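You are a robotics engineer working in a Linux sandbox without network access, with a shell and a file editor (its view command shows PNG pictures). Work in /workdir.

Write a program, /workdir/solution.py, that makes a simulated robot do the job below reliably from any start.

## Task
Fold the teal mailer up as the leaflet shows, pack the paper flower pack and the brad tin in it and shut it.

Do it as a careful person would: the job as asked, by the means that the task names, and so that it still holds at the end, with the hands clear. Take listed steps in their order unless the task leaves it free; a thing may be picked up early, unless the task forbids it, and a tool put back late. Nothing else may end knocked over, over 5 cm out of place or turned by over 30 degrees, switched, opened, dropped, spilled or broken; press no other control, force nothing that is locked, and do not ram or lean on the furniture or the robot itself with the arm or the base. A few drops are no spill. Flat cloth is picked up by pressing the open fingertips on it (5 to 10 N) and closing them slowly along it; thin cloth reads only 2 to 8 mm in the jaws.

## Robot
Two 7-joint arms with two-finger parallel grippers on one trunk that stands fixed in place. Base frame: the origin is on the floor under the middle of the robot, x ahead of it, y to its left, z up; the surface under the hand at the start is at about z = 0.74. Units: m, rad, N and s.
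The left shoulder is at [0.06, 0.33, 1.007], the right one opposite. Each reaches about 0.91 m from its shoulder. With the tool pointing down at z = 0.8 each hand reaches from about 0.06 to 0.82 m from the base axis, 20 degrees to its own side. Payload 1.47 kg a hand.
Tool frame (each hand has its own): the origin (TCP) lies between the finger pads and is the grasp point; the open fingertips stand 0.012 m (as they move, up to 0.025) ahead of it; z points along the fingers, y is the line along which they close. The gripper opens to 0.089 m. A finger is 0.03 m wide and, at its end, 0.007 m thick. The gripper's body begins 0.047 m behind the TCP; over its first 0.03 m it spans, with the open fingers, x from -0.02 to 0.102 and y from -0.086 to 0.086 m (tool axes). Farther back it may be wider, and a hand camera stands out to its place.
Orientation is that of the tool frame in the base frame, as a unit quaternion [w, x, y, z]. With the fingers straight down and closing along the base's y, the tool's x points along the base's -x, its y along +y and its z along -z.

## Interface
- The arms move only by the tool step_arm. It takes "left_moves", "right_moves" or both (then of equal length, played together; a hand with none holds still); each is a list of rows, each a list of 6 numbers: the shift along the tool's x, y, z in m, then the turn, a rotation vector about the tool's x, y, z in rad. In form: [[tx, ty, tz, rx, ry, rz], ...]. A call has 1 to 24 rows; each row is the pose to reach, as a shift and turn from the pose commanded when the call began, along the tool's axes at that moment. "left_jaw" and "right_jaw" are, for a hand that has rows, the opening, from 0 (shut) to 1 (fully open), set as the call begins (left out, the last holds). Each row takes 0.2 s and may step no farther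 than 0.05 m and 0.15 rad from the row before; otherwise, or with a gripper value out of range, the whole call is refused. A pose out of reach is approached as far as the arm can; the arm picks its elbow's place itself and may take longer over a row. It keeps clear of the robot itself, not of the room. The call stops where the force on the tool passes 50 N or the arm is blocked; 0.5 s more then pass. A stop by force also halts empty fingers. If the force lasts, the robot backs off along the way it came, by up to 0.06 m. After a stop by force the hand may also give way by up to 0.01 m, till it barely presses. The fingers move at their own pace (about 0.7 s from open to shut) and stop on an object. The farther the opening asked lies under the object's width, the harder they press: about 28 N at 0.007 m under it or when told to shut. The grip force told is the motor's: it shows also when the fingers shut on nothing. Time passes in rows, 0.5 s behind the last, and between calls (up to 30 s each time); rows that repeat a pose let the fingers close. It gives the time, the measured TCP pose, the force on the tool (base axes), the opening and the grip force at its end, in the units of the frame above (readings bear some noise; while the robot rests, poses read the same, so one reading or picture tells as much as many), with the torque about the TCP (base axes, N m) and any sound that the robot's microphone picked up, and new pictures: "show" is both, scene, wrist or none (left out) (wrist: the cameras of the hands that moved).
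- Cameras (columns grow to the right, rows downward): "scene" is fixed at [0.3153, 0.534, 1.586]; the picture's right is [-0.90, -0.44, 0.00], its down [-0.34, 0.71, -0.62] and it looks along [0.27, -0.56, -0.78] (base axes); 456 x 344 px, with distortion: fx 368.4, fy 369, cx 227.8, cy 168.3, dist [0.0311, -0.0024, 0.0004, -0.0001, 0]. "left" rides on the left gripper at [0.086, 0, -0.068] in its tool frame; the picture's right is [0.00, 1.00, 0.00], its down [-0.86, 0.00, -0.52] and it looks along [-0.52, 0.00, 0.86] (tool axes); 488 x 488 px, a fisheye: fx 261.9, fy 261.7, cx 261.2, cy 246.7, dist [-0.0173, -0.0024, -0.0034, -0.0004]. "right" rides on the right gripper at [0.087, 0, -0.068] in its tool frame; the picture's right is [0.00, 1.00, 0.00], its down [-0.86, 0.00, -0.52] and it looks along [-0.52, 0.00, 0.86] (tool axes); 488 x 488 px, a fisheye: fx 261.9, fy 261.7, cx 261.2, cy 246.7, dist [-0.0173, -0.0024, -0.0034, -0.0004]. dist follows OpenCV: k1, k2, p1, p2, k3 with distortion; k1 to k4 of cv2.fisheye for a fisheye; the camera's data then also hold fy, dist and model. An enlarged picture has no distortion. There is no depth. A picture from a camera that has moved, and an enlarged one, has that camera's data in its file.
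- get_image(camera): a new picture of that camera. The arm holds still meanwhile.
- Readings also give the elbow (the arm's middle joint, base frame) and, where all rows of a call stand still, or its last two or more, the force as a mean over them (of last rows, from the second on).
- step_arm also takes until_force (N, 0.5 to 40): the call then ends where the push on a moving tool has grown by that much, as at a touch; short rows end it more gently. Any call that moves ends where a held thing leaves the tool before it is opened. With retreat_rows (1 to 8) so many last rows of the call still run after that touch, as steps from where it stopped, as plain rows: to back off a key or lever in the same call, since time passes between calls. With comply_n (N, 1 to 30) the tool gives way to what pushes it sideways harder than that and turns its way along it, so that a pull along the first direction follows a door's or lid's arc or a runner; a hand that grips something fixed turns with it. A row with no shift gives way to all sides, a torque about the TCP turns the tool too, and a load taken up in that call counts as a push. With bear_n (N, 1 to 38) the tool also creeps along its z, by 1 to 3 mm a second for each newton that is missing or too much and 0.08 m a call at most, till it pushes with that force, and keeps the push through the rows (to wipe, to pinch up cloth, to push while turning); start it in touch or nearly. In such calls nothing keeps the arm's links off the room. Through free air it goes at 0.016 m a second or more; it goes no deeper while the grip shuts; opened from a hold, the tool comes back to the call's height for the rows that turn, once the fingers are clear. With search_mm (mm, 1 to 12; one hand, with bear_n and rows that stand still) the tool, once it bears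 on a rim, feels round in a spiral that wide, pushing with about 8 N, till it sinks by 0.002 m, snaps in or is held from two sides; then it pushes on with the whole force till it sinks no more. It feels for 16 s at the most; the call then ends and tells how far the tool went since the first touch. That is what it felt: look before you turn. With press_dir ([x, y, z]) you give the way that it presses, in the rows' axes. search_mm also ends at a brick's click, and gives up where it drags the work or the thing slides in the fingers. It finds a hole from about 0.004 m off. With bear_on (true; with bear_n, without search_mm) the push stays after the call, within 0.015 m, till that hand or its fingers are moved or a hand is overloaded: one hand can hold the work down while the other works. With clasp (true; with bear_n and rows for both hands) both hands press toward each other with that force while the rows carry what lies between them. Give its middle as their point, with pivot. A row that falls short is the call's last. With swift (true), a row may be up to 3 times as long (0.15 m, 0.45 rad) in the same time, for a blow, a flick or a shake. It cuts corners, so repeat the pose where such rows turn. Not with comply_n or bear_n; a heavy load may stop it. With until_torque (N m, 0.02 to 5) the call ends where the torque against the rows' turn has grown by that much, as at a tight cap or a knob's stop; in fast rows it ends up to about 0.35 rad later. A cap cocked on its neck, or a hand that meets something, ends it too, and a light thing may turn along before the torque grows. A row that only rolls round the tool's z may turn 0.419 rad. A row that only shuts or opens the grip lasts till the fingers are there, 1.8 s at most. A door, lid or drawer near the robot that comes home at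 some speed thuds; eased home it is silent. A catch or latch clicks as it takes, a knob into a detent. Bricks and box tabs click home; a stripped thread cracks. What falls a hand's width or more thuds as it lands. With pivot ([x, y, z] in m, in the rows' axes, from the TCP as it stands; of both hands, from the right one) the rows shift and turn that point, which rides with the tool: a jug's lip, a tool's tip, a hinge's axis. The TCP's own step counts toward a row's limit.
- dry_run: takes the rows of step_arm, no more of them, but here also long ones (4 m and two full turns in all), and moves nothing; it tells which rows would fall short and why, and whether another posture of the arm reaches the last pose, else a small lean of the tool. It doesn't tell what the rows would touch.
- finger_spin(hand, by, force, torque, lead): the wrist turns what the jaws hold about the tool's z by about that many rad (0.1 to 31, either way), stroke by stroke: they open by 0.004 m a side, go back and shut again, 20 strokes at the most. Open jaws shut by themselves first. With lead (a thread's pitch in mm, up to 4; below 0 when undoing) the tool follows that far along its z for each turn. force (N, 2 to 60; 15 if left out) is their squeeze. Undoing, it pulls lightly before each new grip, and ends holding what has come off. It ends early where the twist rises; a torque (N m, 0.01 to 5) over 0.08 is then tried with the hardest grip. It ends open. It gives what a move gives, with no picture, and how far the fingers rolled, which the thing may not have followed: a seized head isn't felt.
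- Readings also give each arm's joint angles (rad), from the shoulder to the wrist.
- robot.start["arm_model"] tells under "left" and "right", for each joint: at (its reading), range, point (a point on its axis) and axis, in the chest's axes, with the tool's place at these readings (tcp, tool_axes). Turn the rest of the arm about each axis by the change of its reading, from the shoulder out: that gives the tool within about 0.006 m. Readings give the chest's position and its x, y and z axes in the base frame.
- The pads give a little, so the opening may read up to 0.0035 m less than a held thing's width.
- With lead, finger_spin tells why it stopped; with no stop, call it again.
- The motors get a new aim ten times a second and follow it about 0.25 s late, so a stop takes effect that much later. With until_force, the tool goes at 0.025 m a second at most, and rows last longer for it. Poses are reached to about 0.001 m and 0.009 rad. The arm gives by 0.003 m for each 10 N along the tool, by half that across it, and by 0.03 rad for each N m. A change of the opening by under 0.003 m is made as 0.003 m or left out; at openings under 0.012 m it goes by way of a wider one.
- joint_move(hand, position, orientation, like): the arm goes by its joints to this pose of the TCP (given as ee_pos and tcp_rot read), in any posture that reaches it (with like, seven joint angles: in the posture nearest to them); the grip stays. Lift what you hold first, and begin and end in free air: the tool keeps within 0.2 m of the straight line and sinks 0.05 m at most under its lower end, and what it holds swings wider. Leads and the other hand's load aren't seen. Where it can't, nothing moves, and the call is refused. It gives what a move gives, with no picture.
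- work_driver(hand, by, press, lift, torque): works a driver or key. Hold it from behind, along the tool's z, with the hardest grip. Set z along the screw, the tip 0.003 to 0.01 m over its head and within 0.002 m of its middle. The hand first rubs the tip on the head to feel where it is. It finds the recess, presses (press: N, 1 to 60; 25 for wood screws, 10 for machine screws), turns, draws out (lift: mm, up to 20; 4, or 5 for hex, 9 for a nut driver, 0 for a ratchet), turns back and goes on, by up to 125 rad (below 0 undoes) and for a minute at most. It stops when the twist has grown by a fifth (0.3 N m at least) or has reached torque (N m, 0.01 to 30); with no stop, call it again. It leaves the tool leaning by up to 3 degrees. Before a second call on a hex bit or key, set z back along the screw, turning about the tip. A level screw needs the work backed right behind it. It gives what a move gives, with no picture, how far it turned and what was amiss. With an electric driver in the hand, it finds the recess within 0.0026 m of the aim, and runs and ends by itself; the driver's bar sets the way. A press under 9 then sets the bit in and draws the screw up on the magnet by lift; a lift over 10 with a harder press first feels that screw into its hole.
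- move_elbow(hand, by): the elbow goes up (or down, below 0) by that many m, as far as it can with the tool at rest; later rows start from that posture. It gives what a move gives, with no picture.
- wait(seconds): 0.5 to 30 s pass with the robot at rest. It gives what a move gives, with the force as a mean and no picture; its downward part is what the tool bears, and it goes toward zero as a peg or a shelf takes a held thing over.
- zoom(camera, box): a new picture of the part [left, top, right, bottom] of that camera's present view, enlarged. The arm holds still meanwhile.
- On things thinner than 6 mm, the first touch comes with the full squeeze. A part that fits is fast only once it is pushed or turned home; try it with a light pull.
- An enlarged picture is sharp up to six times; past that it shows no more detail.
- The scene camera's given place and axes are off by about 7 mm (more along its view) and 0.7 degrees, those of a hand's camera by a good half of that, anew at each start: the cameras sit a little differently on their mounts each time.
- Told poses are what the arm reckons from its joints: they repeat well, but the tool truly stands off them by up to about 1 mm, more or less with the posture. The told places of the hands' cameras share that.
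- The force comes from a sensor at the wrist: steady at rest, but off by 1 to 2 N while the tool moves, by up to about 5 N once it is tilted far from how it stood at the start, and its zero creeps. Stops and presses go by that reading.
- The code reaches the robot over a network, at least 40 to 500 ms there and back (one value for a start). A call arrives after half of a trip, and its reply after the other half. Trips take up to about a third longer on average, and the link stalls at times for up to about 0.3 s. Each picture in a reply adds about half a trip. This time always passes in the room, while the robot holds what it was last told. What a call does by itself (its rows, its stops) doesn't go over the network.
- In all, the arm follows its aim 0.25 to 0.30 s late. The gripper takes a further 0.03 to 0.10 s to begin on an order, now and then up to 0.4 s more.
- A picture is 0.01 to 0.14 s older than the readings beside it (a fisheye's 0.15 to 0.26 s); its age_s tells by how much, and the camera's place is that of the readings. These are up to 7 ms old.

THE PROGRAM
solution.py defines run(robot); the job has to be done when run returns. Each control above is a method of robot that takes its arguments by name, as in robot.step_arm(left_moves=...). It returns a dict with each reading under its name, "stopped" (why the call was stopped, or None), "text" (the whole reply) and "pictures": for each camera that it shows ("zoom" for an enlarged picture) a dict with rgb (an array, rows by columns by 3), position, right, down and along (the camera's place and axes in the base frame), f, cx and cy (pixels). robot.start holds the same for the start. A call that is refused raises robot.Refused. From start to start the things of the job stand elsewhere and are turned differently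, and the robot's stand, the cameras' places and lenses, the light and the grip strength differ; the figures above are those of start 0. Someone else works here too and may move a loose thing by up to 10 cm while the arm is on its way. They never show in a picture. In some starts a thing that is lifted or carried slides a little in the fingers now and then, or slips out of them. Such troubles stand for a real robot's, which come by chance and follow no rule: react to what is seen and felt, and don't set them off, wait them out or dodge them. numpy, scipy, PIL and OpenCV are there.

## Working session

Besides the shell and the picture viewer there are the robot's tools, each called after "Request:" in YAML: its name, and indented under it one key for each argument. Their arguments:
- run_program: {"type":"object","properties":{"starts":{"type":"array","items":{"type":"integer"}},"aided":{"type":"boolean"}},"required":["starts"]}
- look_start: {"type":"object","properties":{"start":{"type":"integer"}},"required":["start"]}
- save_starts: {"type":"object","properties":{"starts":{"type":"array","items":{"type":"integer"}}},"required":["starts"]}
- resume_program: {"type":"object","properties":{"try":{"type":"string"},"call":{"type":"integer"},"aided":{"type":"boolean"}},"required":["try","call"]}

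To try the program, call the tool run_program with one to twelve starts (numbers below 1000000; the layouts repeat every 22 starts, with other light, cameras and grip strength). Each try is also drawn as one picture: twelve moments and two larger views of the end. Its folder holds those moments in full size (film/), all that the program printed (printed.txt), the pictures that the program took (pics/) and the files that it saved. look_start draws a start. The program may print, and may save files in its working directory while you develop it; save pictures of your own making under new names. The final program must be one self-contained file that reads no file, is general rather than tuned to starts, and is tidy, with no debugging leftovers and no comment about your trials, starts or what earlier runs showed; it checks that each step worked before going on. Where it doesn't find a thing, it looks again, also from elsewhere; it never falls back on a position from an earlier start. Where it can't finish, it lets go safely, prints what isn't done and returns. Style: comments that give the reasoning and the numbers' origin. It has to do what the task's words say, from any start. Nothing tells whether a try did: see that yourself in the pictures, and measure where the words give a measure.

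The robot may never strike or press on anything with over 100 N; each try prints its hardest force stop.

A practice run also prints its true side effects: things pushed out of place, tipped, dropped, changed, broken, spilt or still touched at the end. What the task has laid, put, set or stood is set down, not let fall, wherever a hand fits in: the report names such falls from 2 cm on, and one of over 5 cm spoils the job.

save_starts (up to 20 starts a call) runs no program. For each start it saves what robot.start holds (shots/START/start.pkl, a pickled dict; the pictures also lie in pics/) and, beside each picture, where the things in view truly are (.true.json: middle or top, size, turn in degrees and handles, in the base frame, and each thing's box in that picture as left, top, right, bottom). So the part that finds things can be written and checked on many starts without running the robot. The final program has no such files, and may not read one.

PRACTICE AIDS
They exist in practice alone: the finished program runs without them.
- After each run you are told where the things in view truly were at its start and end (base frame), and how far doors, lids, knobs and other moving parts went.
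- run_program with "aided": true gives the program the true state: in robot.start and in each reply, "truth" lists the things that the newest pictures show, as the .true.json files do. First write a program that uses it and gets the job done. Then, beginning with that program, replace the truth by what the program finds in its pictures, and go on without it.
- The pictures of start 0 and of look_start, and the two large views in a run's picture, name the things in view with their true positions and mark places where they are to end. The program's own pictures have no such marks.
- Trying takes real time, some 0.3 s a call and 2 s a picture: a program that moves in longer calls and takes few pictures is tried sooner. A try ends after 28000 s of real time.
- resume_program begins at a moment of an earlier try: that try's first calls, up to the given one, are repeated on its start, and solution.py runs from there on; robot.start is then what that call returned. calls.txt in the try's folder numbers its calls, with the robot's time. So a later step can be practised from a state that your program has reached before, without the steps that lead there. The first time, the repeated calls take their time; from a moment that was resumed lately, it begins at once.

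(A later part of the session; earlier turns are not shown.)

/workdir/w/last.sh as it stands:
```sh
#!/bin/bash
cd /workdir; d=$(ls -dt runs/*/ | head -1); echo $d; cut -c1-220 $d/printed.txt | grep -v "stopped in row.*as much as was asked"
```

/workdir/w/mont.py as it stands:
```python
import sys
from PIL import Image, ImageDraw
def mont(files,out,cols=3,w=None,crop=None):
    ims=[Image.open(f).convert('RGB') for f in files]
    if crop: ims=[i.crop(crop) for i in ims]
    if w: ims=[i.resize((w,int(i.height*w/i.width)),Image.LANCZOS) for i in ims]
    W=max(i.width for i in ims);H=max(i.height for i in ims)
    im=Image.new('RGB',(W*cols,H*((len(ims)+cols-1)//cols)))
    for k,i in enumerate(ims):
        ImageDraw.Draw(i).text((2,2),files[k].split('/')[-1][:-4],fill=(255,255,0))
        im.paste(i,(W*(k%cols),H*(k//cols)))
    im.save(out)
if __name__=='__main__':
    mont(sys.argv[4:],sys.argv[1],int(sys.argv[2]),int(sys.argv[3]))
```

Request:
resume_program:
  try: "019_start13"
  call: 96
  aided: true

```text
start 13: the program ran to its end; ended at 221 s after 26 calls; force stops 0; side effects: mailer left front ear is still touched; mailer left back ear is still touched; picture: runs/021_start13/film.png
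truly, at the start (base frame, m): teal mailer middle [0.536, -0.007, 0.741], turned -84.0 degrees; paper flower pack middle [0.558, 0.322, 0.749], turned 82.0 degrees; teal mailer inside top [0.54, -0.007, 0.743], turned -84.0 degrees; brad tin middle [0.56, -0.358, 0.749], turned 81.0 degrees; teal mailer left inner wall middle [0.516, 0.178, 0.741], turned to 0.0 degrees (shut 90.0, open 0.0); teal mailer left wall top middle [0.519, 0.145, 0.741], turned to 0.0 degrees (shut 90.0, open 0.0); teal mailer right inner wall middle [0.556, -0.192, 0.741], turned to 0.0 degrees (shut 90.0, open 0.0); teal mailer right wall top middle [0.552, -0.159, 0.741], turned to 0.0 degrees (shut 90.0, open 0.0); teal mailer left outer wall middle [0.523, 0.111, 0.741], turned to -0.0 degrees (shut 90.0, open 0.0); teal mailer right front ear middle [0.465, -0.124, 0.741], turned to -0.0 degrees (shut 90.0, open 0.0); teal mailer left front ear middle [0.442, 0.092, 0.741], turned to -0.0 degrees (shut 90.0, open 0.0); teal mailer right outer wall middle [0.549, -0.125, 0.741], turned to -0.0 degrees (shut 90.0, open 0.0); teal mailer left back ear middle [0.606, 0.11, 0.741], turned to 0.0 degrees (shut 90.0, open 0.0); teal mailer right back ear middle [0.63, -0.106, 0.741], turned to 0.0 degrees (shut 90.0, open 0.0); teal mailer front wall middle [0.453, -0.016, 0.741], turned to 0.0 degrees (shut 90.0, open 0.0); teal mailer left lid wing middle [0.691, 0.11, 0.741], turned to 0.0 degrees (shut 90.0, open 0.0)
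truly, at the end (base frame, m): teal mailer middle [0.491, 0.002, 0.742], turned -90.0 degrees; paper flower pack middle [0.558, 0.322, 0.749], turned 82.0 degrees; teal mailer inside top [0.495, 0.002, 0.743], turned -90.0 degrees; brad tin middle [0.56, -0.358, 0.749], turned 81.0 degrees; teal mailer left front ear middle [0.463, 0.088, 0.77], turned to 89.8 degrees (shut 90.0, open 0.0); teal mailer left back ear middle [0.529, 0.087, 0.776], turned to 89.6 degrees (shut 90.0, open 0.0); teal mailer left outer wall middle [0.492, 0.121, 0.742], turned to 0.0 degrees (shut 90.0, open 0.0); teal mailer left wall top middle [0.492, 0.155, 0.742], turned to 0.1 degrees (shut 90.0, open 0.0); teal mailer front wall middle [0.439, 0.003, 0.772], turned to 92.5 degrees (shut 90.0, open 0.0); teal mailer back wall middle [0.552, 0.002, 0.771], turned to 75.3 degrees (shut 90.0, open 0.0); teal mailer right lid wing middle [0.573, -0.098, 0.851], turned to 0.0 degrees (shut 90.0, open 0.0); teal mailer left inner wall middle [0.492, 0.188, 0.742], turned to 0.1 degrees (shut 90.0, open 0.0); teal mailer left lid wing middle [0.574, 0.101, 0.851], turned to 0.1 degrees (shut 90.0, open 0.0); teal mailer right front ear middle [0.461, -0.085, 0.77], turned to 83.1 degrees (shut 90.0, open 0.0); teal mailer right back ear middle [0.529, -0.089, 0.775], turned to 75.2 degrees (shut 90.0, open 0.0); teal mailer right wall top middle [0.49, -0.151, 0.742], turned to -0.0 degrees (shut 90.0, open 0.0)
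truly, parts that move: teal mailer left inner wall turns from 90 (shut) to 0 (open) degrees: 0 at the start, 0 to 0.1 on the way, 0.1 at the end; teal mailer left wall top turns from 90 (shut) to 0 (open) degrees: 0 at the start, 0 to 0.1 on the way, 0.1 at the end; teal mailer right inner wall turns from 90 (shut) to 0 (open) degrees: 0 at the start, 0 to 0 on the way, -0 at the end; teal mailer right wall top turns from 90 (shut) to 0 (open) degrees: 0 at the start, 0 to 0 on the way, -0 at the end; teal mailer left outer wall turns from 90 (shut) to 0 (open) degrees: -0 at the start, -0 to 0.3 on the way, 0 at the end; teal mailer right front ear turns from 90 (shut) to 0 (open) degrees: -0 at the start, -0 to 84.5 on the way, 83.1 at the end; teal mailer left front ear turns from 90 (shut) to 0 (open) degrees: -0 at the start, -0 to 89.8 on the way, 89.8 at the end; teal mailer right outer wall turns from 90 (shut) to 0 (open) degrees: -0 at the start, -0 to 0.3 on the way, 0.1 at the end
  36.6] F[0.1 0.3 0.8] R[ 27.2 -92.6  60.8] F[0.5 0.2 0. ] RBE=76 RFE=83 BW=69 FW=89 L=0 | M [0. 0. 2.] 0 t1
[6] w: L[-53.7  46.1  36.6] F[0.3 0.  0.9] R[ 21.9 -93.   59. ] F[0.4 0.  0.2] RBE=76 RFE=83 BW=69 FW=89 L=0 | M [0. 0. 2.] 0 t1
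[7] w: L[-53.7  46.1  36.5] F[0.3 0.4 0.8] R[ 15.1 -93.   55.2] F[ 0.  -0.1  1.3] RBE=76 RFE=83 BW=76 FW=89 L=0 | M [0. 0. 2.] 0 t1
[8] w: L[-53.7  46.1  36.5] F[0.2 0.1 0.8] R[  8.  -93.5  50. ] F[0.5 0.1 0.4] RBE=75 RFE=83 BW=83 FW=89 L=0 | M [0. 0. 2.] 0 t1
[9] w: L[-53.6  46.1  36.6] F[0.2 0.3 1. ] R[  3.  -93.4  46.4] F[0.9 0.4 0. ] RBE=76 RFE=83 BW=77 FW=89 L=0? | M [0. 0. 2.] 0 t1
[10] w: L[-54.1  46.2  35.8] F[-0.4  0.4 -0.2] R[  0.8 -92.7  45.4] F[1.9 0.  1.2] RBE=76 RFE=83 BW=77 FW=90 L=0? | M [-1.  0.  2.] 0 t0
[11] w: L[-53.9  46.3  35.9] F[-0.8  0.4 -0.2] R[  0.5 -92.8  44.9] F[2.3 0.  2.7] RBE=76 RFE=83 BW=77 FW=90 L=0? | M [-1.  0.  2.] 0 t0
[12] p: L[-53.7  46.3  35.9] F[ 0.   0.4 -0.1] R[  1.  -92.3  44.1] F[ 1.4 -0.6  5.2] RBE=76 RFE=83 BW=77 FW=90 L=0? | M [-1.  0.  2.] 0 t0
   off right 4.7 ["right joints allow a turn about the tool's z of: [1.745, -5.934]"]
[13] p: L[-53.8  46.2  35.9] F[ 0.6  0.  -0.1] R[  1.4 -91.9  43.4] F[0.5 0.  8.1] RBE=76 RFE=83 BW=77 FW=91 L=0? | M [-1.  0.  2.] 0 t0
   off right 6.4 ["right joints allow a turn about the tool's z of: [1.745, -5.934]"]
[14] p: L[-53.9  46.3  35.9] F[ 0.9 -0.1 -0.1] R[  2.  -91.8  43. ] F[ 0.6 -0.3 10.4] RBE=76 RFE=84 BW=77 FW=91 L=0? | M [-1.  0.  2.] 0 t0
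   off right 8.1 ["right joints allow a turn about the tool's z of: [1.745, -5.934]"]
[15] p: L[-53.9  46.3  35.9] F[ 1.1 -0.2 -0.1] R[  2.6 -91.4  42.6] F[ 0.6 -0.4 12.6] RBE=76 RFE=84 BW=77 FW=92 L=0? | M [-2.  1.  2.] 0 t0
[17] let go: L[-54.   46.   36.3] F[ 0.1  0.  -0.2] R[  2.2 -91.7  41.4] F[ 1.4  0.  10.4] RBE=76 RFE=84 BW=76 FW=93 L=0? | M [-3.  0.  2.] 0 t0
[19] away: L[-53.1  72.9 111.4] F[ 0.1 -0.1 -0.1] R[  2.4 -91.8  41.3] F[ 1.8  0.1 10.1] RBE=76 RFE=84 BW=76 FW=93 L=0 | M [-3.  0.  2.] 0 t0
[21] above: L[  0.2  93.9 109.8] F[ 0.   0.1 -0.2] R[  2.5 -91.8  41.2] F[1.9 0.  9.9] RBE=76 RFE=84 BW=76 FW=93 L=0 | M [-3.  0.  2.] 0 t0
[24] pinched: L[ 0.  85.  14.3] F[ 1.3  2.  -0.1] R[  2.3 -92.1  40.7] F[ 1.8 -0.2  9.6] LFE=89 FW=93 LBE=89 BW=75 RFE=84 RBE=75 | M [-4.  0.  2.] 0 t0
0.0032 [1.23, 0.41, -0.65, 2.3, 0.36, 0.38, -2.84]
[26] free: L[ 0.  84.4 14.2] F[ 0.2  0.  -0.2] R[ -10.  -150.5  110.1] F[ 0.4 -0.2 -0.1] LFE=90 FW=92 LBE=90 BW=75 RFE=83 RBE=75 | M [-4. -1.  2.] 0 t0
```

```bash
cd /workdir; sh w/last.sh | cut -c1-200 | head -7; d=$(ls -d runs/* | tail -1); python w/mont.py w/a.png 4 380 $d/{a,b,c,d}.png; tail -1 $d/calls.txt
```

```text
runs/021_start13/
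[0.495, 0.003, 0.74] 0.0
[4] over: L[-53.7  46.3  36.6] F[0.2 0.2 0.8] R[ 26.8 -93.1  69.1] F[ 0.3  0.  -0.1] RBE=76 RFE=83 BW=69 FW=89 L=0 | M [0. 0. 2.] 0 t1
[5] w: L[-53.6  46.1  36.6] F[0.1 0.3 0.8] R[ 27.2 -92.6  60.8] F[0.5 0.2 0. ] RBE=76 RFE=83 BW=69 FW=89 L=0 | M [0. 0. 2.] 0 t1
[6] w: L[-53.7  46.1  36.6] F[0.3 0.  0.9] R[ 21.9 -93.   59. ] F[0.4 0.  0.2] RBE=76 RFE=83 BW=69 FW=89 L=0 | M [0. 0. 2.] 0 t1
[7] w: L[-53.7  46.1  36.5] F[0.3 0.4 0.8] R[ 15.1 -93.   55.2] F[ 0.  -0.1  1.3] RBE=76 RFE=83 BW=76 FW=89 L=0 | M [0. 0. 2.] 0 t1
[8] w: L[-53.7  46.1  36.5] F[0.2 0.1 0.8] R[  8.  -93.5  50. ] F[0.5 0.1 0.4] RBE=75 RFE=83 BW=83 FW=89 L=0 | M [0. 0. 2.] 0 t1
122 220.9 s get_image
```

View /workdir/w/a.png

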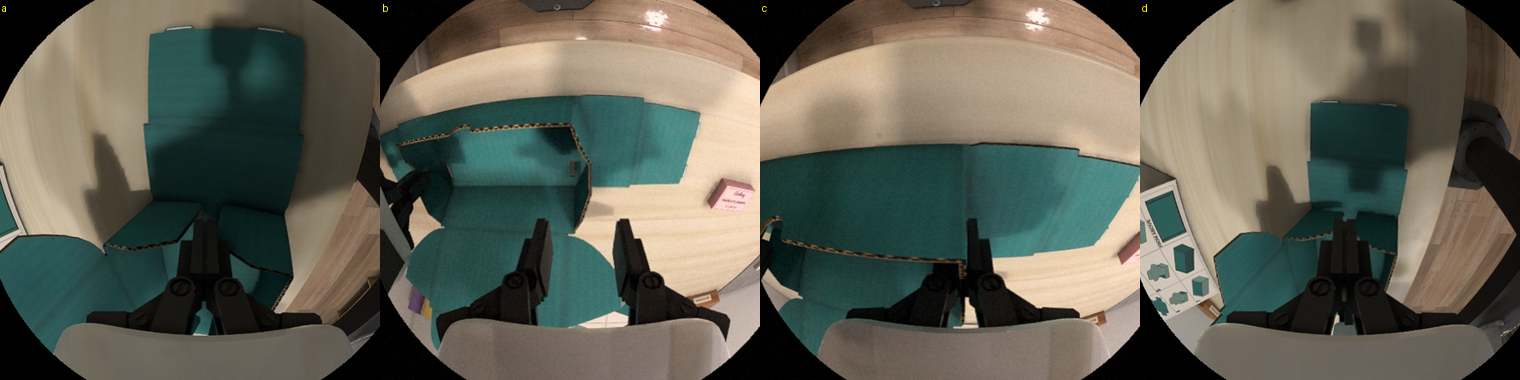

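```bash
cd /workdir; ls w runs; wc -l w/*.py
```

```text
runs:
003_start7
004_start13
005_start13
006_start13
007_start13
008_start13
009_start13
010_start13
011_start13
012_start13
013_start13
014_start13
015_start13
016_start13
017_start13
018_start13
019_start13
020_start13
021_start13

w:
a.png
b.png
e1.py
e2.py
e3.py
e4.py
e5.py
e6.py
e7.py
e8.py
fake.py
geo.py
k2.py
k3.py
kin.py
last.sh
lay.py
lib.py
m_left0.png
m_left1.png
m_right0.png
m_right1.png
m_scene0.png
m_scene1.png
mk.sh
model.py
mont.py
ortho.py
summ.py
   25 w/e1.py
   16 w/e2.py
   18 w/e3.py
   20 w/e4.py
   28 w/e5.py
   18 w/e6.py
   24 w/e7.py
   16 w/e8.py
   50 w/fake.py
   19 w/geo.py
   36 w/k2.py
   12 w/k3.py
   34 w/kin.py
   22 w/lay.py
  209 w/lib.py
    1 w/model.py
   14 w/mont.py
   17 w/ortho.py
   17 w/summ.py
  596 total
```

```bash
cd /workdir; cat w/lib.py
```

```text
import numpy as np, pickle, cv2
from PIL import Image
from scipy.spatial.transform import Rotation as Rot
np.set_printoptions(precision=1,suppress=True,linewidth=200)
def q2R(q): return Rot.from_quat([q[1],q[2],q[3],q[0]]).as_matrix()
def R2q(R):
    q=Rot.from_matrix(R).as_quat(); return [float(q[3]),float(q[0]),float(q[1]),float(q[2])]
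def rv(v): return Rot.from_rotvec(v).as_matrix()
def Rz(d): return rv([0,0,np.radians(d)])
def Ry(d): return rv([0,np.radians(d),0])
def Rx(d): return rv([np.radians(d),0,0])
DOWN=np.diag([-1.,1,-1])
V=lambda *a: np.array(a,float)
class Bot:
    def __init__(s,robot):
        s.r=robot; s.last=robot.start; s.cmd={}; s.jaw={}; s.T={}; s.n=0
        for h in ('left','right'): s.sync(h); s.jaw[h]=min(1,s.last[h+'_finger_gap']/0.0888)
        s.note(robot.start)
    def note(s,r):
        s.last=r
        t=r.get('truth')
        if t:
            if isinstance(t,dict): t=t['things']
            for x in t: s.T[x['name'].replace('teal mailer ','')]=x
            s.fresh=[x['name'].replace('teal mailer ','') for x in t]
    def pose(s,h): return np.array(s.last[h+'_ee_pos']),q2R(s.last[h+'_tcp_rot'])
    def force(s,h): return np.array(s.last[h+'_wrist_force'])
    def sync(s,h): s.cmd[h]=s.pose(h)
    def path(s,h,way,step,ang):
        p,R=s.cmd[h]; out=[]
        for p1,R1 in way:
            if R1 is None: R1=R
            w=Rot.from_matrix(R.T@R1).as_rotvec()
            n=int(max(1,np.ceil(np.linalg.norm(p1-p)/step-1e-6),np.ceil(np.linalg.norm(w)/ang-1e-6)))
            out+=[(p+(p1-p)*k/n,R@rv(w*k/n)) for k in range(1,n+1)]
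            p,R=p1,R1
        return out
    def go(s,step=0.04,ang=0.13,jaw={},hold=0,**kw):
        P={h:s.path(h,kw.pop(h),step,ang) for h in ('left','right') if h in kw}
        n=max(len(v) for v in P.values())+hold
        for h in P: P[h]+=[P[h][-1]]*(n-len(P[h]))
        show=kw.pop('show',None)
        for i in range(0,n,24):
            a=dict(kw)
            for h in P:
                p0,R0=s.cmd[h]
                a[h+'_moves']=[[float(x) for x in np.r_[R0.T@(p-p0),Rot.from_matrix(R0.T@R).as_rotvec()]] for p,R in P[h][i:i+24]]
                if h in jaw: a[h+'_jaw']=jaw[h]; s.jaw[h]=jaw[h]
            if show and i+24>=n: a['show']=show
            r=s.r.step_arm(**a); s.note(r); s.n+=1
            if r['stopped']:
                for h in P: s.sync(h)
                print('   stopped:',r['stopped']); return r
            for h in P: s.cmd[h]=P[h][min(n,i+24)-1]
        for h in P:
            e=np.linalg.norm(s.pose(h)[0]-s.cmd[h][0])
            if e>0.004: print('   off',h,round(e*1000,1),[l for l in r['text'].split('\n') if not l.startswith(('left_','right_','chest','time'))][:3])
        return r
    def pic(s,cam,name=None):
        r=s.r.get_image(camera=cam); s.n+=1
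        t=r.get('truth'); l=s.last; s.note(r); s.last=l
        p=r['pictures'][cam]
        if name: save(p,name)
        return p
    def zoom(s,cam,box,name=None):
        r=s.r.zoom(camera=cam,box=[float(b) for b in box]); s.n+=1
        l=s.last; s.note(r); s.last=l
        p=r['pictures']['zoom']
        if name: save(p,name)
        return p
def save(p,name):
    Image.fromarray(p['rgb']).save(name+'.png'); pickle.dump(p,open(name+'.pkl','wb'))
def project(c,X):
    d=np.asarray(X,float)-c['position']; x,y,z=d@c['right'],d@c['down'],d@c['along']
    if c.get('model')=='fisheye':
        r=np.hypot(x,y)+1e-12; t=np.arctan2(r,z); k=c['dist']
        td=t*(1+k[0]*t**2+k[1]*t**4+k[2]*t**6+k[3]*t**8); x,y=x/r*td,y/r*td
    else:
        x,y=x/z,y/z
        if 'dist' in c:
            k1,k2,p1,p2,k3=c['dist']; r2=x*x+y*y; g=1+k1*r2+k2*r2**2+k3*r2**3
            x,y=x*g+2*p1*x*y+p2*(r2+2*x*x),y*g+p1*(r2+2*y*y)+2*p2*x*y
    return np.stack([c['f']*x+c['cx'],c.get('fy',c['f'])*y+c['cy']],-1)
def true_frame(T):
    m=T['teal mailer']; c=np.array(m['centre']); c[2]=0.74; th=m['yaw']+90
    best=None
    for a,b,nom in (('left wall top','right wall top',90),):
        pass
    return c,th
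TIP=0.025
class Dev(Bot):
    def __init__(s,robot):
        super().__init__(robot); s.c=None
        if 'teal mailer' in s.T: s.frame()
    def frame(s):
        m=s.T['teal mailer']; s.c=np.array(m['centre']); s.c[2]=0.74; th=m['yaw']+90
        a,b=s.T.get('left outer wall'),s.T.get('right outer wall')
        if a and b and 'left outer wall' in s.fresh and 'right outer wall' in s.fresh:
            d=np.array(a['pivot'])-b['pivot']; th=np.degrees(np.arctan2(d[1],d[0]))-90
        s.th=th; s.R=Rz(th)
    def W(s,u,v,z): return s.c+s.R@V(u,v,z)/1000
    def at(s,u,v,z,R,off=(0,0,0)):
        "tip point (offset in tool axes, mm) at mailer coords; R in mailer frame"
        Rw=s.R@R
        return s.W(u,v,z)-Rw@(V(0,0,TIP)+V(*off)/1000),Rw
    def tip(s,h,off=(0,0,0)):
        p,R=s.pose(h); return s.R.T@(p+R@(V(0,0,TIP)+V(*off)/1000)-s.c)*1000
    def F(s,h): return s.R.T@s.force(h)
    def ang(s,*names):
        if not names: names=[k for k in s.T if 'now' in s.T[k] and abs(s.T[k]['now'])>0.9]
        sh=lambda k:''.join(w[0] for w in k.split()).upper()
        m=s.T['teal mailer']
        return ' '.join(f"{sh(k)}={s.T[k]['now']:.0f}{'' if k in s.fresh else '?'}" for k in names if k in s.T)+f" | M {s.R.T@(np.array(m['centre'])-s.c)*1000} {m['yaw']+90-s.th:.0f} t{m['tilt']}"
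    def rep(s,msg,*names):
        print(f"[{s.n}] {msg}: L{s.tip('left')} F{s.F('left')} R{s.tip('right')} F{s.F('right')}",s.ang(*names))
    def snap(s,name,u=20,v=0,z=40,size=0.2):
        c=s.r.start['pictures'].get('scene') if 'pictures' in s.r.start else None
        if c is None: c=getattr(s,'sc',None) or s.pic('scene')
        s.sc=c
        X=s.W(u,v,z); x,y=project(c,X); w=size*c['f']/((X-c['position'])@c['along'])
        return s.zoom('scene',[max(0,x-w),max(0,y-.75*w),min(456,x+w),min(344,y+.75*w)],name)
def tipz(g): return 25.6-55+np.sqrt(55**2-(g/2-8.5)**2)-25.0
def pad(g,side): return (0,side*g/2,tipz(g))
def jm(b,h,pose,like=None):
    kw={} if like is None else {'like':like}
    r=b.r.joint_move(hand=h,position=[float(x) for x in pose[0]],orientation=R2q(pose[1]),**kw); b.note(r); b.n+=1; b.cmd[h]=pose
    return r
def tdir(b,h,d): return [float(x) for x in b.cmd[h][1].T@b.R@V(*d)]
def hold(b,h,u,v,R,f=15):
    b.go(**{h:[b.at(u,v,15,R)]},jaw={h:0})
    b.go(**{h:[b.at(u,v,0,R)]},step=0.002,until_force=3)
    b.go(**{h:[b.cmd[h]]},bear_n=f,bear_on=True,hold=4,press_dir=tdir(b,h,(0,0,-1))); b.sync(h)
sn=lambda a:np.sin(np.radians(a)); cs=lambda a:np.cos(np.radians(a))
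SG={'left':1,'right':-1}; OT={'left':'right','right':'left'}
def ori(d,c):
    z=-V(*d)/np.linalg.norm(d); x=V(*c)-z*(V(*c)@z); x/=np.linalg.norm(x)
    return np.c_[x,np.cross(z,x),z]
def fw(b,h,f,a=0,r=35,v=65,psi=60,back=0,du=0,dz=0,cam=1):
    "pinch pose on the front wall; floor raised by a about the back hinge"
    s=SG[h]; e=V(-cs(a+f),0,sn(a+f)); y=V(0,s,0); d=cs(psi)*e+sn(psi)*y
    p=V(53.5-107*cs(a)+du,s*v,1.4+107*sn(a)+dz)+r*e+back*d
    return b.at(*p,ori(d,cam*(sn(psi)*e-cs(psi)*y)))
def dry(b,h,way):
    p0,R0=b.cmd[h]
    rows=[[float(x) for x in np.r_[R0.T@(p-p0),Rot.from_matrix(R0.T@R).as_rotvec()]] for p,R in way]
    return b.r.dry_run(**{h+'_moves':rows})['text']
def J(b,h): return np.round(b.last[h+'_joint angles'],2).tolist()
def fk(m,q):
    R=np.eye(3); t=V(0,0,1.007); P=[];A=[]
    for i in range(7):
        p=V(*m['point'][i]);a=V(*m['axis'][i]);a/=np.linalg.norm(a)
        P.append(R@p+t);A.append(R@a)
        Q=rv(a*(q[i]-m['at'][i])); t=t+R@(p-Q@p); R=R@Q
    return R@V(*m['tcp'])+t,R@np.array(m['tool_axes']).T,np.array(P),np.array(A)
def ik(m,p,R,q,fix=(),it=80):
    q=np.array(q,float)
    for k in range(it):
        x,Rt,P,A=fk(m,q); e=np.r_[p-x,0.3*Rot.from_matrix(R@Rt.T).as_rotvec()]
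        if np.linalg.norm(e)<2e-4: break
        J=np.vstack([np.cross(A,x-P).T,0.3*A.T]); J[:,list(fix)]=0
        dq=J.T@np.linalg.solve(J@J.T+1e-4*np.eye(6),e); q=q+dq*min(1,0.3/np.abs(dq).max())
    return q,np.linalg.norm(e)
def posture(m,pose,j3=0):
    "elbow-up joint angles for the pose"
    p,R=pose; rg=np.array(m['range']); w=p-R[:,2]*.25-fk(m,m['at'])[2][0]
    az=np.arctan2(w[1],w[0])*m['axis'][0][2]; best=None
    for j5 in (0,-1.5,1.5):
        for j7 in (-2,0,2):
            q,e=ik(m,p,R,[az-j3,0,j3,1.6,j5,1.4,j7],fix=(2,)); q=(q+np.pi)%(2*np.pi)-np.pi
            c=e*1e3+10*np.maximum(0,np.maximum(rg[:,0]+.1-q,q-rg[:,1]+.1)).sum()+(q[5]<0)*3+abs(q[1])*.1+abs(q[0])*.1
            if best is None or c<best[0]: best=c,q
    return best[1]

def vise(b,h,f=90,**k): return fw(b,h,f,**{**dict(v=45,psi=20,cam=-1),**k})
def tl(s,tau,cam=(-1,0,0),az=0):
    "tool tilted outward by tau; az>0 swings the body toward the robot"
    return ori((-sn(tau)*sn(az),s*sn(tau)*cs(az),cs(tau)),cam)
import os
def models(b):
    return b.r.start.get('arm_model') or pickle.load(open('/workdir/shots/0/start.pkl','rb'))['arm_model']
def jp(b,h,pose,j3=0):
    q=posture(b.M[h],pose,j3); r=jm(b,h,pose,[float(x) for x in q])
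    if np.abs(np.array(J(b,h))-q).max()>.3: print('  posture',np.round(q,2).tolist(),J(b,h))
def shift(b,pose,u=0,v=0,z=0): return pose[0]+b.R@V(u,v,z)/1000,pose[1]
def tsh(pose,x=0,y=0,z=0): return pose[0]+pose[1]@V(x,y,z)/1000,pose[1]
def jaw(b,h,g,hold=3): return b.go(**{h:[b.cmd[h]]},jaw={h:g/88.8},hold=hold)
def setframe(b,x,y=0,th=0): b.c=V(x,y,.74); b.th=th; b.R=Rz(th)
def earpose(b,h,k,u,s,z=30,tau=55):
    "k=+1 back ear, -1 front; tip's upper corner at (k*u, s)"
    return b.at(k*u,SG[h]*s,z,tl(SG[h],tau,(0,0,1)),(13,0,-3))
def eararc(b,h,k,phis,r=38,uh=55):
    return [earpose(b,h,k,uh-r*sn(p)+6*cs(p),85+r*cs(p)+6*sn(p)) for p in phis]
D2=lambda a:V(cs(a),sn(a))
def rolled(b,pose,side,rho):
    "pose turned about the floor's far side edge so that this side rises"
    c=b.W(0,-side*88.3,0); Q=b.R@Rx(side*rho)@b.R.T
    return c+Q@(pose[0]-c),Q@pose[1]
def fork(b,h,sz,tau,g,finger,u=0):
    "finger=+1: inner pad's tip at (s,z); -1: outer pad's tip"
    p=V(*sz)+finger*g/2*V(cs(tau),-sn(tau))
    return b.at(u,SG[h]*p[0],p[1],tl(SG[h],tau),(0,0,tipz(g)))
def strip(th,be,r,rho=0):
    H=V(-88.3,1.4)+176.6*D2(rho)+61*D2(th)+6.7*D2(th+be/2)
    return H+r*D2(th+be)+5*D2(th+be-90)
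def push(b,h,th,be,r,tau,rho=0,g=36,ds=0,dz=0):
    return fork(b,h,strip(th,be,r,rho)+3.5*V(cs(tau),-sn(tau))+V(ds,dz),tau,g,1)
def earvise(b,h,s=85,z=14,lean=11,g=0):
    return b.at(0,SG[h]*s,z,ori((-sn(lean),0,cs(lean)),(-1,0,0)),(0,0,tipz(g)))
def wedgepose(b,h,u,z,s=93): return b.at(u,SG[h]*s,z,ori((-sn(10),0,cs(10)),(0,SG[h],0)))
```

```bash
cd /workdir; cat w/e5.py w/e6.py w/e7.py w/e8.py; cat w/mk.sh w/last.sh
```

```text
def run(robot):
    b=Dev(robot); b.M=MODEL; b.pic('scene'); b.frame(); print(b.c.tolist(),b.th)
    b.go(left=[b.at(0,185,150,DOWN)],right=[b.at(0,-185,150,DOWN)],jaw={'left':50/88.8,'right':0})
    K=dict(psi=0,cam=1,v=55)
    RP=tl(-1,15,(1,0,0))
    jp(b,'right',b.at(15,-45,100,RP)); hold(b,'right',15,-45,RP,22)
    n=V(sn(45),0,cs(45))
    F0=lambda k,du=0,dz=0,r=26: shift(b,fw(b,'left',45,r=r,**K),n[0]*k+du,0,n[2]*k+dz)
    jp(b,'left',F0(-30,-15,90))
    b.go(left=[F0(-30,-15)],step=.02); b.go(left=[F0(-28),F0(0),F0(0,r=35)],step=.006); b.rep('fork','front wall')
    jaw(b,'left',0); b.rep('shut','front wall')
    b.go(left=[fw(b,'left',f,**K) for f in np.linspace(45,90,7)]); b.rep('up','front wall')
    b.go(right=[b.at(15,-45,30,RP),b.at(-20,-150,120,RP)],jaw={'right':40/88.8}); b.rep('free','front wall')
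    setframe(b,.455); b.go(left=[fw(b,'left',90,**K)],step=.01); b.rep('dragged','front wall')
    P=dict(psi=65,v=65)
    jp(b,'right',fw(b,'right',90,back=80,dz=60,**P)); b.go(right=[fw(b,'right',90,back=60,**P),fw(b,'right',90,**P)],step=.015); jaw(b,'right',0); b.rep('both','front wall')
    jaw(b,'left',30); b.go(left=[fw(b,'left',90,back=100,**K)])
    RL=tl(1,15,(0,1,0))
    jaw(b,'left',0,0); jp(b,'left',b.at(248,35,90,RL)); hold(b,'left',248,35,RL,12); b.rep('pin')
    T=lambda a: fw(b,'right',90-58*a/140,a,**P)
    for a0,a1 in ((0,40),(40,100),(100,130),(130,138),(138,143)):
        r=b.go(right=[T(a) for a in np.linspace(a0,a1,11)[1:]],step=.015); b.pic('right'); b.rep(a1,'front wall','back wall','lid','right back ear'); print(J(b,'right'))
        if r['stopped']: return
    b.snap('a',80,0,50)
    b.go(right=[T(a) for a in np.linspace(143,80,10)[1:]],step=.02); b.rep(80,'front wall','back wall','lid')
    b.go(left=[b.at(248,35,15,RL),b.at(248,200,60,RL),b.at(100,260,150,RL)]); b.rep('unpinned','front wall','back wall','lid')
    b.go(right=[T(a) for a in np.linspace(80,0,12)[1:]],step=.02)
    setframe(b,.495); b.go(right=[T(0)],step=.01); b.pic('left'); b.snap('b',20,0,60); b.rep('down')
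def ears(b,h,end=140):
    N=[h+' back ear',h+' front ear','back wall','front wall','lid']
    jp(b,h,earpose(b,h,1,95,190,110))
    b.go(**{h:[earpose(b,h,1,95,170),earpose(b,h,1,95,122)]},jaw={h:0},step=.02); b.pic(h); b.rep('behind',*N)
    for p0,p1 in ((-10,45),(45,90),(90,120),(120,end)):
        b.go(**{h:eararc(b,h,1,np.linspace(p0,p1,7))},step=.008); b.rep(p1,*N)
    b.snap(h+'e1',0,0,40,.15)
    b.go(**{h:eararc(b,h,1,np.linspace(end,70,6))+[earpose(b,h,1,25,170,45)]},step=.015); b.rep('out',*N)
    b.go(**{h:[earpose(b,h,-1,75,170,45),earpose(b,h,-1,75,122)]},step=.02)
    for p0,p1 in ((-10,90),(90,120),(120,end)):
        b.go(**{h:eararc(b,h,-1,np.linspace(p0,p1,9),uh=53.5)},step=.008); b.rep(p1,*N)
    b.go(**{h:eararc(b,h,-1,np.linspace(end,70,6),uh=53.5)+[earpose(b,h,-1,25,170,60),earpose(b,h,-1,25,190,130)]},step=.015); b.pic(h,h+'e2'); b.rep('out',*N)
def run(robot):
    b=Dev(robot); b.M=MODEL; b.pic('left'); b.frame(); print(b.c.tolist(),b.th)
    ears(b,'left')
    jaw(b,'left',36,0); jp(b,'left',vise(b,'left',back=90)); b.go(left=[vise(b,'left')],step=.015); jaw(b,'left',0); b.rep('vise')
    jaw(b,'right',30); b.go(right=[fw(b,'right',90,psi=65,back=90)]); jaw(b,'right',0,0)
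    ears(b,'right',155); b.snap('z',0,0,40,.15)
def side(b,h):
    o=OT[h]; s=SG[h]; G=36
    N=[h+' outer wall',h+' wall top',h+' inner wall',h+' back ear',h+' front ear','back wall','front wall']
    def rep(m,sh=None):
        t=b.tip(h); print(f'[{b.n}] {m}',t[1:],'F',b.F(h),'V',b.F(o),b.ang(*N),b.last.get('sounds') or [l for l in b.last['text'].split('\n') if 'click' in l or 'heard' in l])
    v0=b.cmd[o]
    jaw(b,h,G,0); jp(b,h,push(b,h,15,0,45,62,15,ds=50,dz=70),-1.2)
    b.go(**{o:[rolled(b,v0,s,r) for r in (5,10,15)],h:[push(b,h,15,0,45,62,15,ds=45,dz=-8)]},step=.02); b.pic(o); rep('rolled')
    b.go(**{h:[push(b,h,15,0,45,62,15,dz=-10)]},step=.015); rep('under')
    K=np.linspace(0,1,11)
    b.go(**{o:[rolled(b,v0,s,15*(1-k)) for k in K],h:[push(b,h,15+35*k,0,45,62,15*(1-k),dz=-10*(1-k)) for k in K]}); rep('50')
    b.go(**{h:[push(b,h,50+40*k,0,45,62-17*k) for k in K]}); b.pic(o,h+'s1'); rep('90')
    b.go(**{h:[push(b,h,90,45*k,45-9*k,45-7*k) for k in K]}); rep('b45')
    b.go(**{h:[push(b,h,90,45+45*k,36-9*k,38-8*k) for k in K]}); b.pic(o,h+'s2'); rep('b90')
    for z,tau in ((44,24),(34,14),(24,4)):
        b.go(**{h:[fork(b,h,(90.2,z),tau,G,-1)]},step=.003); rep(f'z{z}')
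    b.pic(o,h+'s3')
    for g in (28,20,14,9,0):
        b.go(**{h:[fork(b,h,(90,22),0,max(g,9),-1)]},step=.003); jaw(b,h,g); rep(f"g{g} {b.last[h+'_finger_gap']}")
    b.pic(o,h+'s4')
    jaw(b,h,22); rep('open'); b.go(**{h:[fork(b,h,(96,110),0,22,-1)]},step=.01); b.pic(o,h+'s5'); rep('away'); b.pic(h,h+'s6'); rep('away')
def run(robot):
    b=Dev(robot); b.M=MODEL; b.pic('right'); b.frame(); print(b.c.tolist(),b.th)
    side(b,'right')
def run(robot):
    b=Dev(robot); b.M=MODEL; b.pic('right'); b.frame(); print(b.c.tolist(),b.th)
    h,o='right','left'
    N=[h+' back ear',h+' front ear','back wall','front wall','lid']
    W=lambda u,z: wedgepose(b,h,u,z)
    jp(b,h,wedgepose(b,h,0,110,150)); b.go(right=[W(10,85),W(27,70)]); b.pic(h); b.rep('over',*N)
    for u,z in ((27,61),(22,59),(15,55),(8,50),(3,47),(0,45),(0,43)):
        b.go(right=[W(u,z)],step=.003); b.rep('w',*N)
    for z in (41,39,37,35):
        if b.F(h)[2]>16: break
        b.go(right=[W(0,z)],step=.002); b.rep('p',*N)
    b.pic(h,'a')
    jaw(b,o,20); b.rep('let go',*N); b.go(left=[vise(b,o,back=80)]); jaw(b,o,40,0); b.rep('away',*N)
    jp(b,o,earvise(b,o,94,110),-1.3); b.pic(o,'b'); b.rep('above',*N)
    b.go(left=[earvise(b,o,94,50),earvise(b,o,94,14),earvise(b,o)],step=.01); jaw(b,o,0); b.pic(o,'c'); b.rep('pinched'); print(b.last['left_finger_gap'],J(b,o))
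    b.go(right=[W(0,70),wedgepose(b,h,-10,110,150)],step=.02); b.pic(h,'d'); b.rep('free')
#!/bin/bash
cd /workdir; cat w/lib.py "$@" > solution.py; python3 -m py_compile solution.py
#!/bin/bash
cd /workdir; d=$(ls -dt runs/*/ | head -1); echo $d; cut -c1-220 $d/printed.txt | grep -v "stopped in row.*as much as was asked"
```

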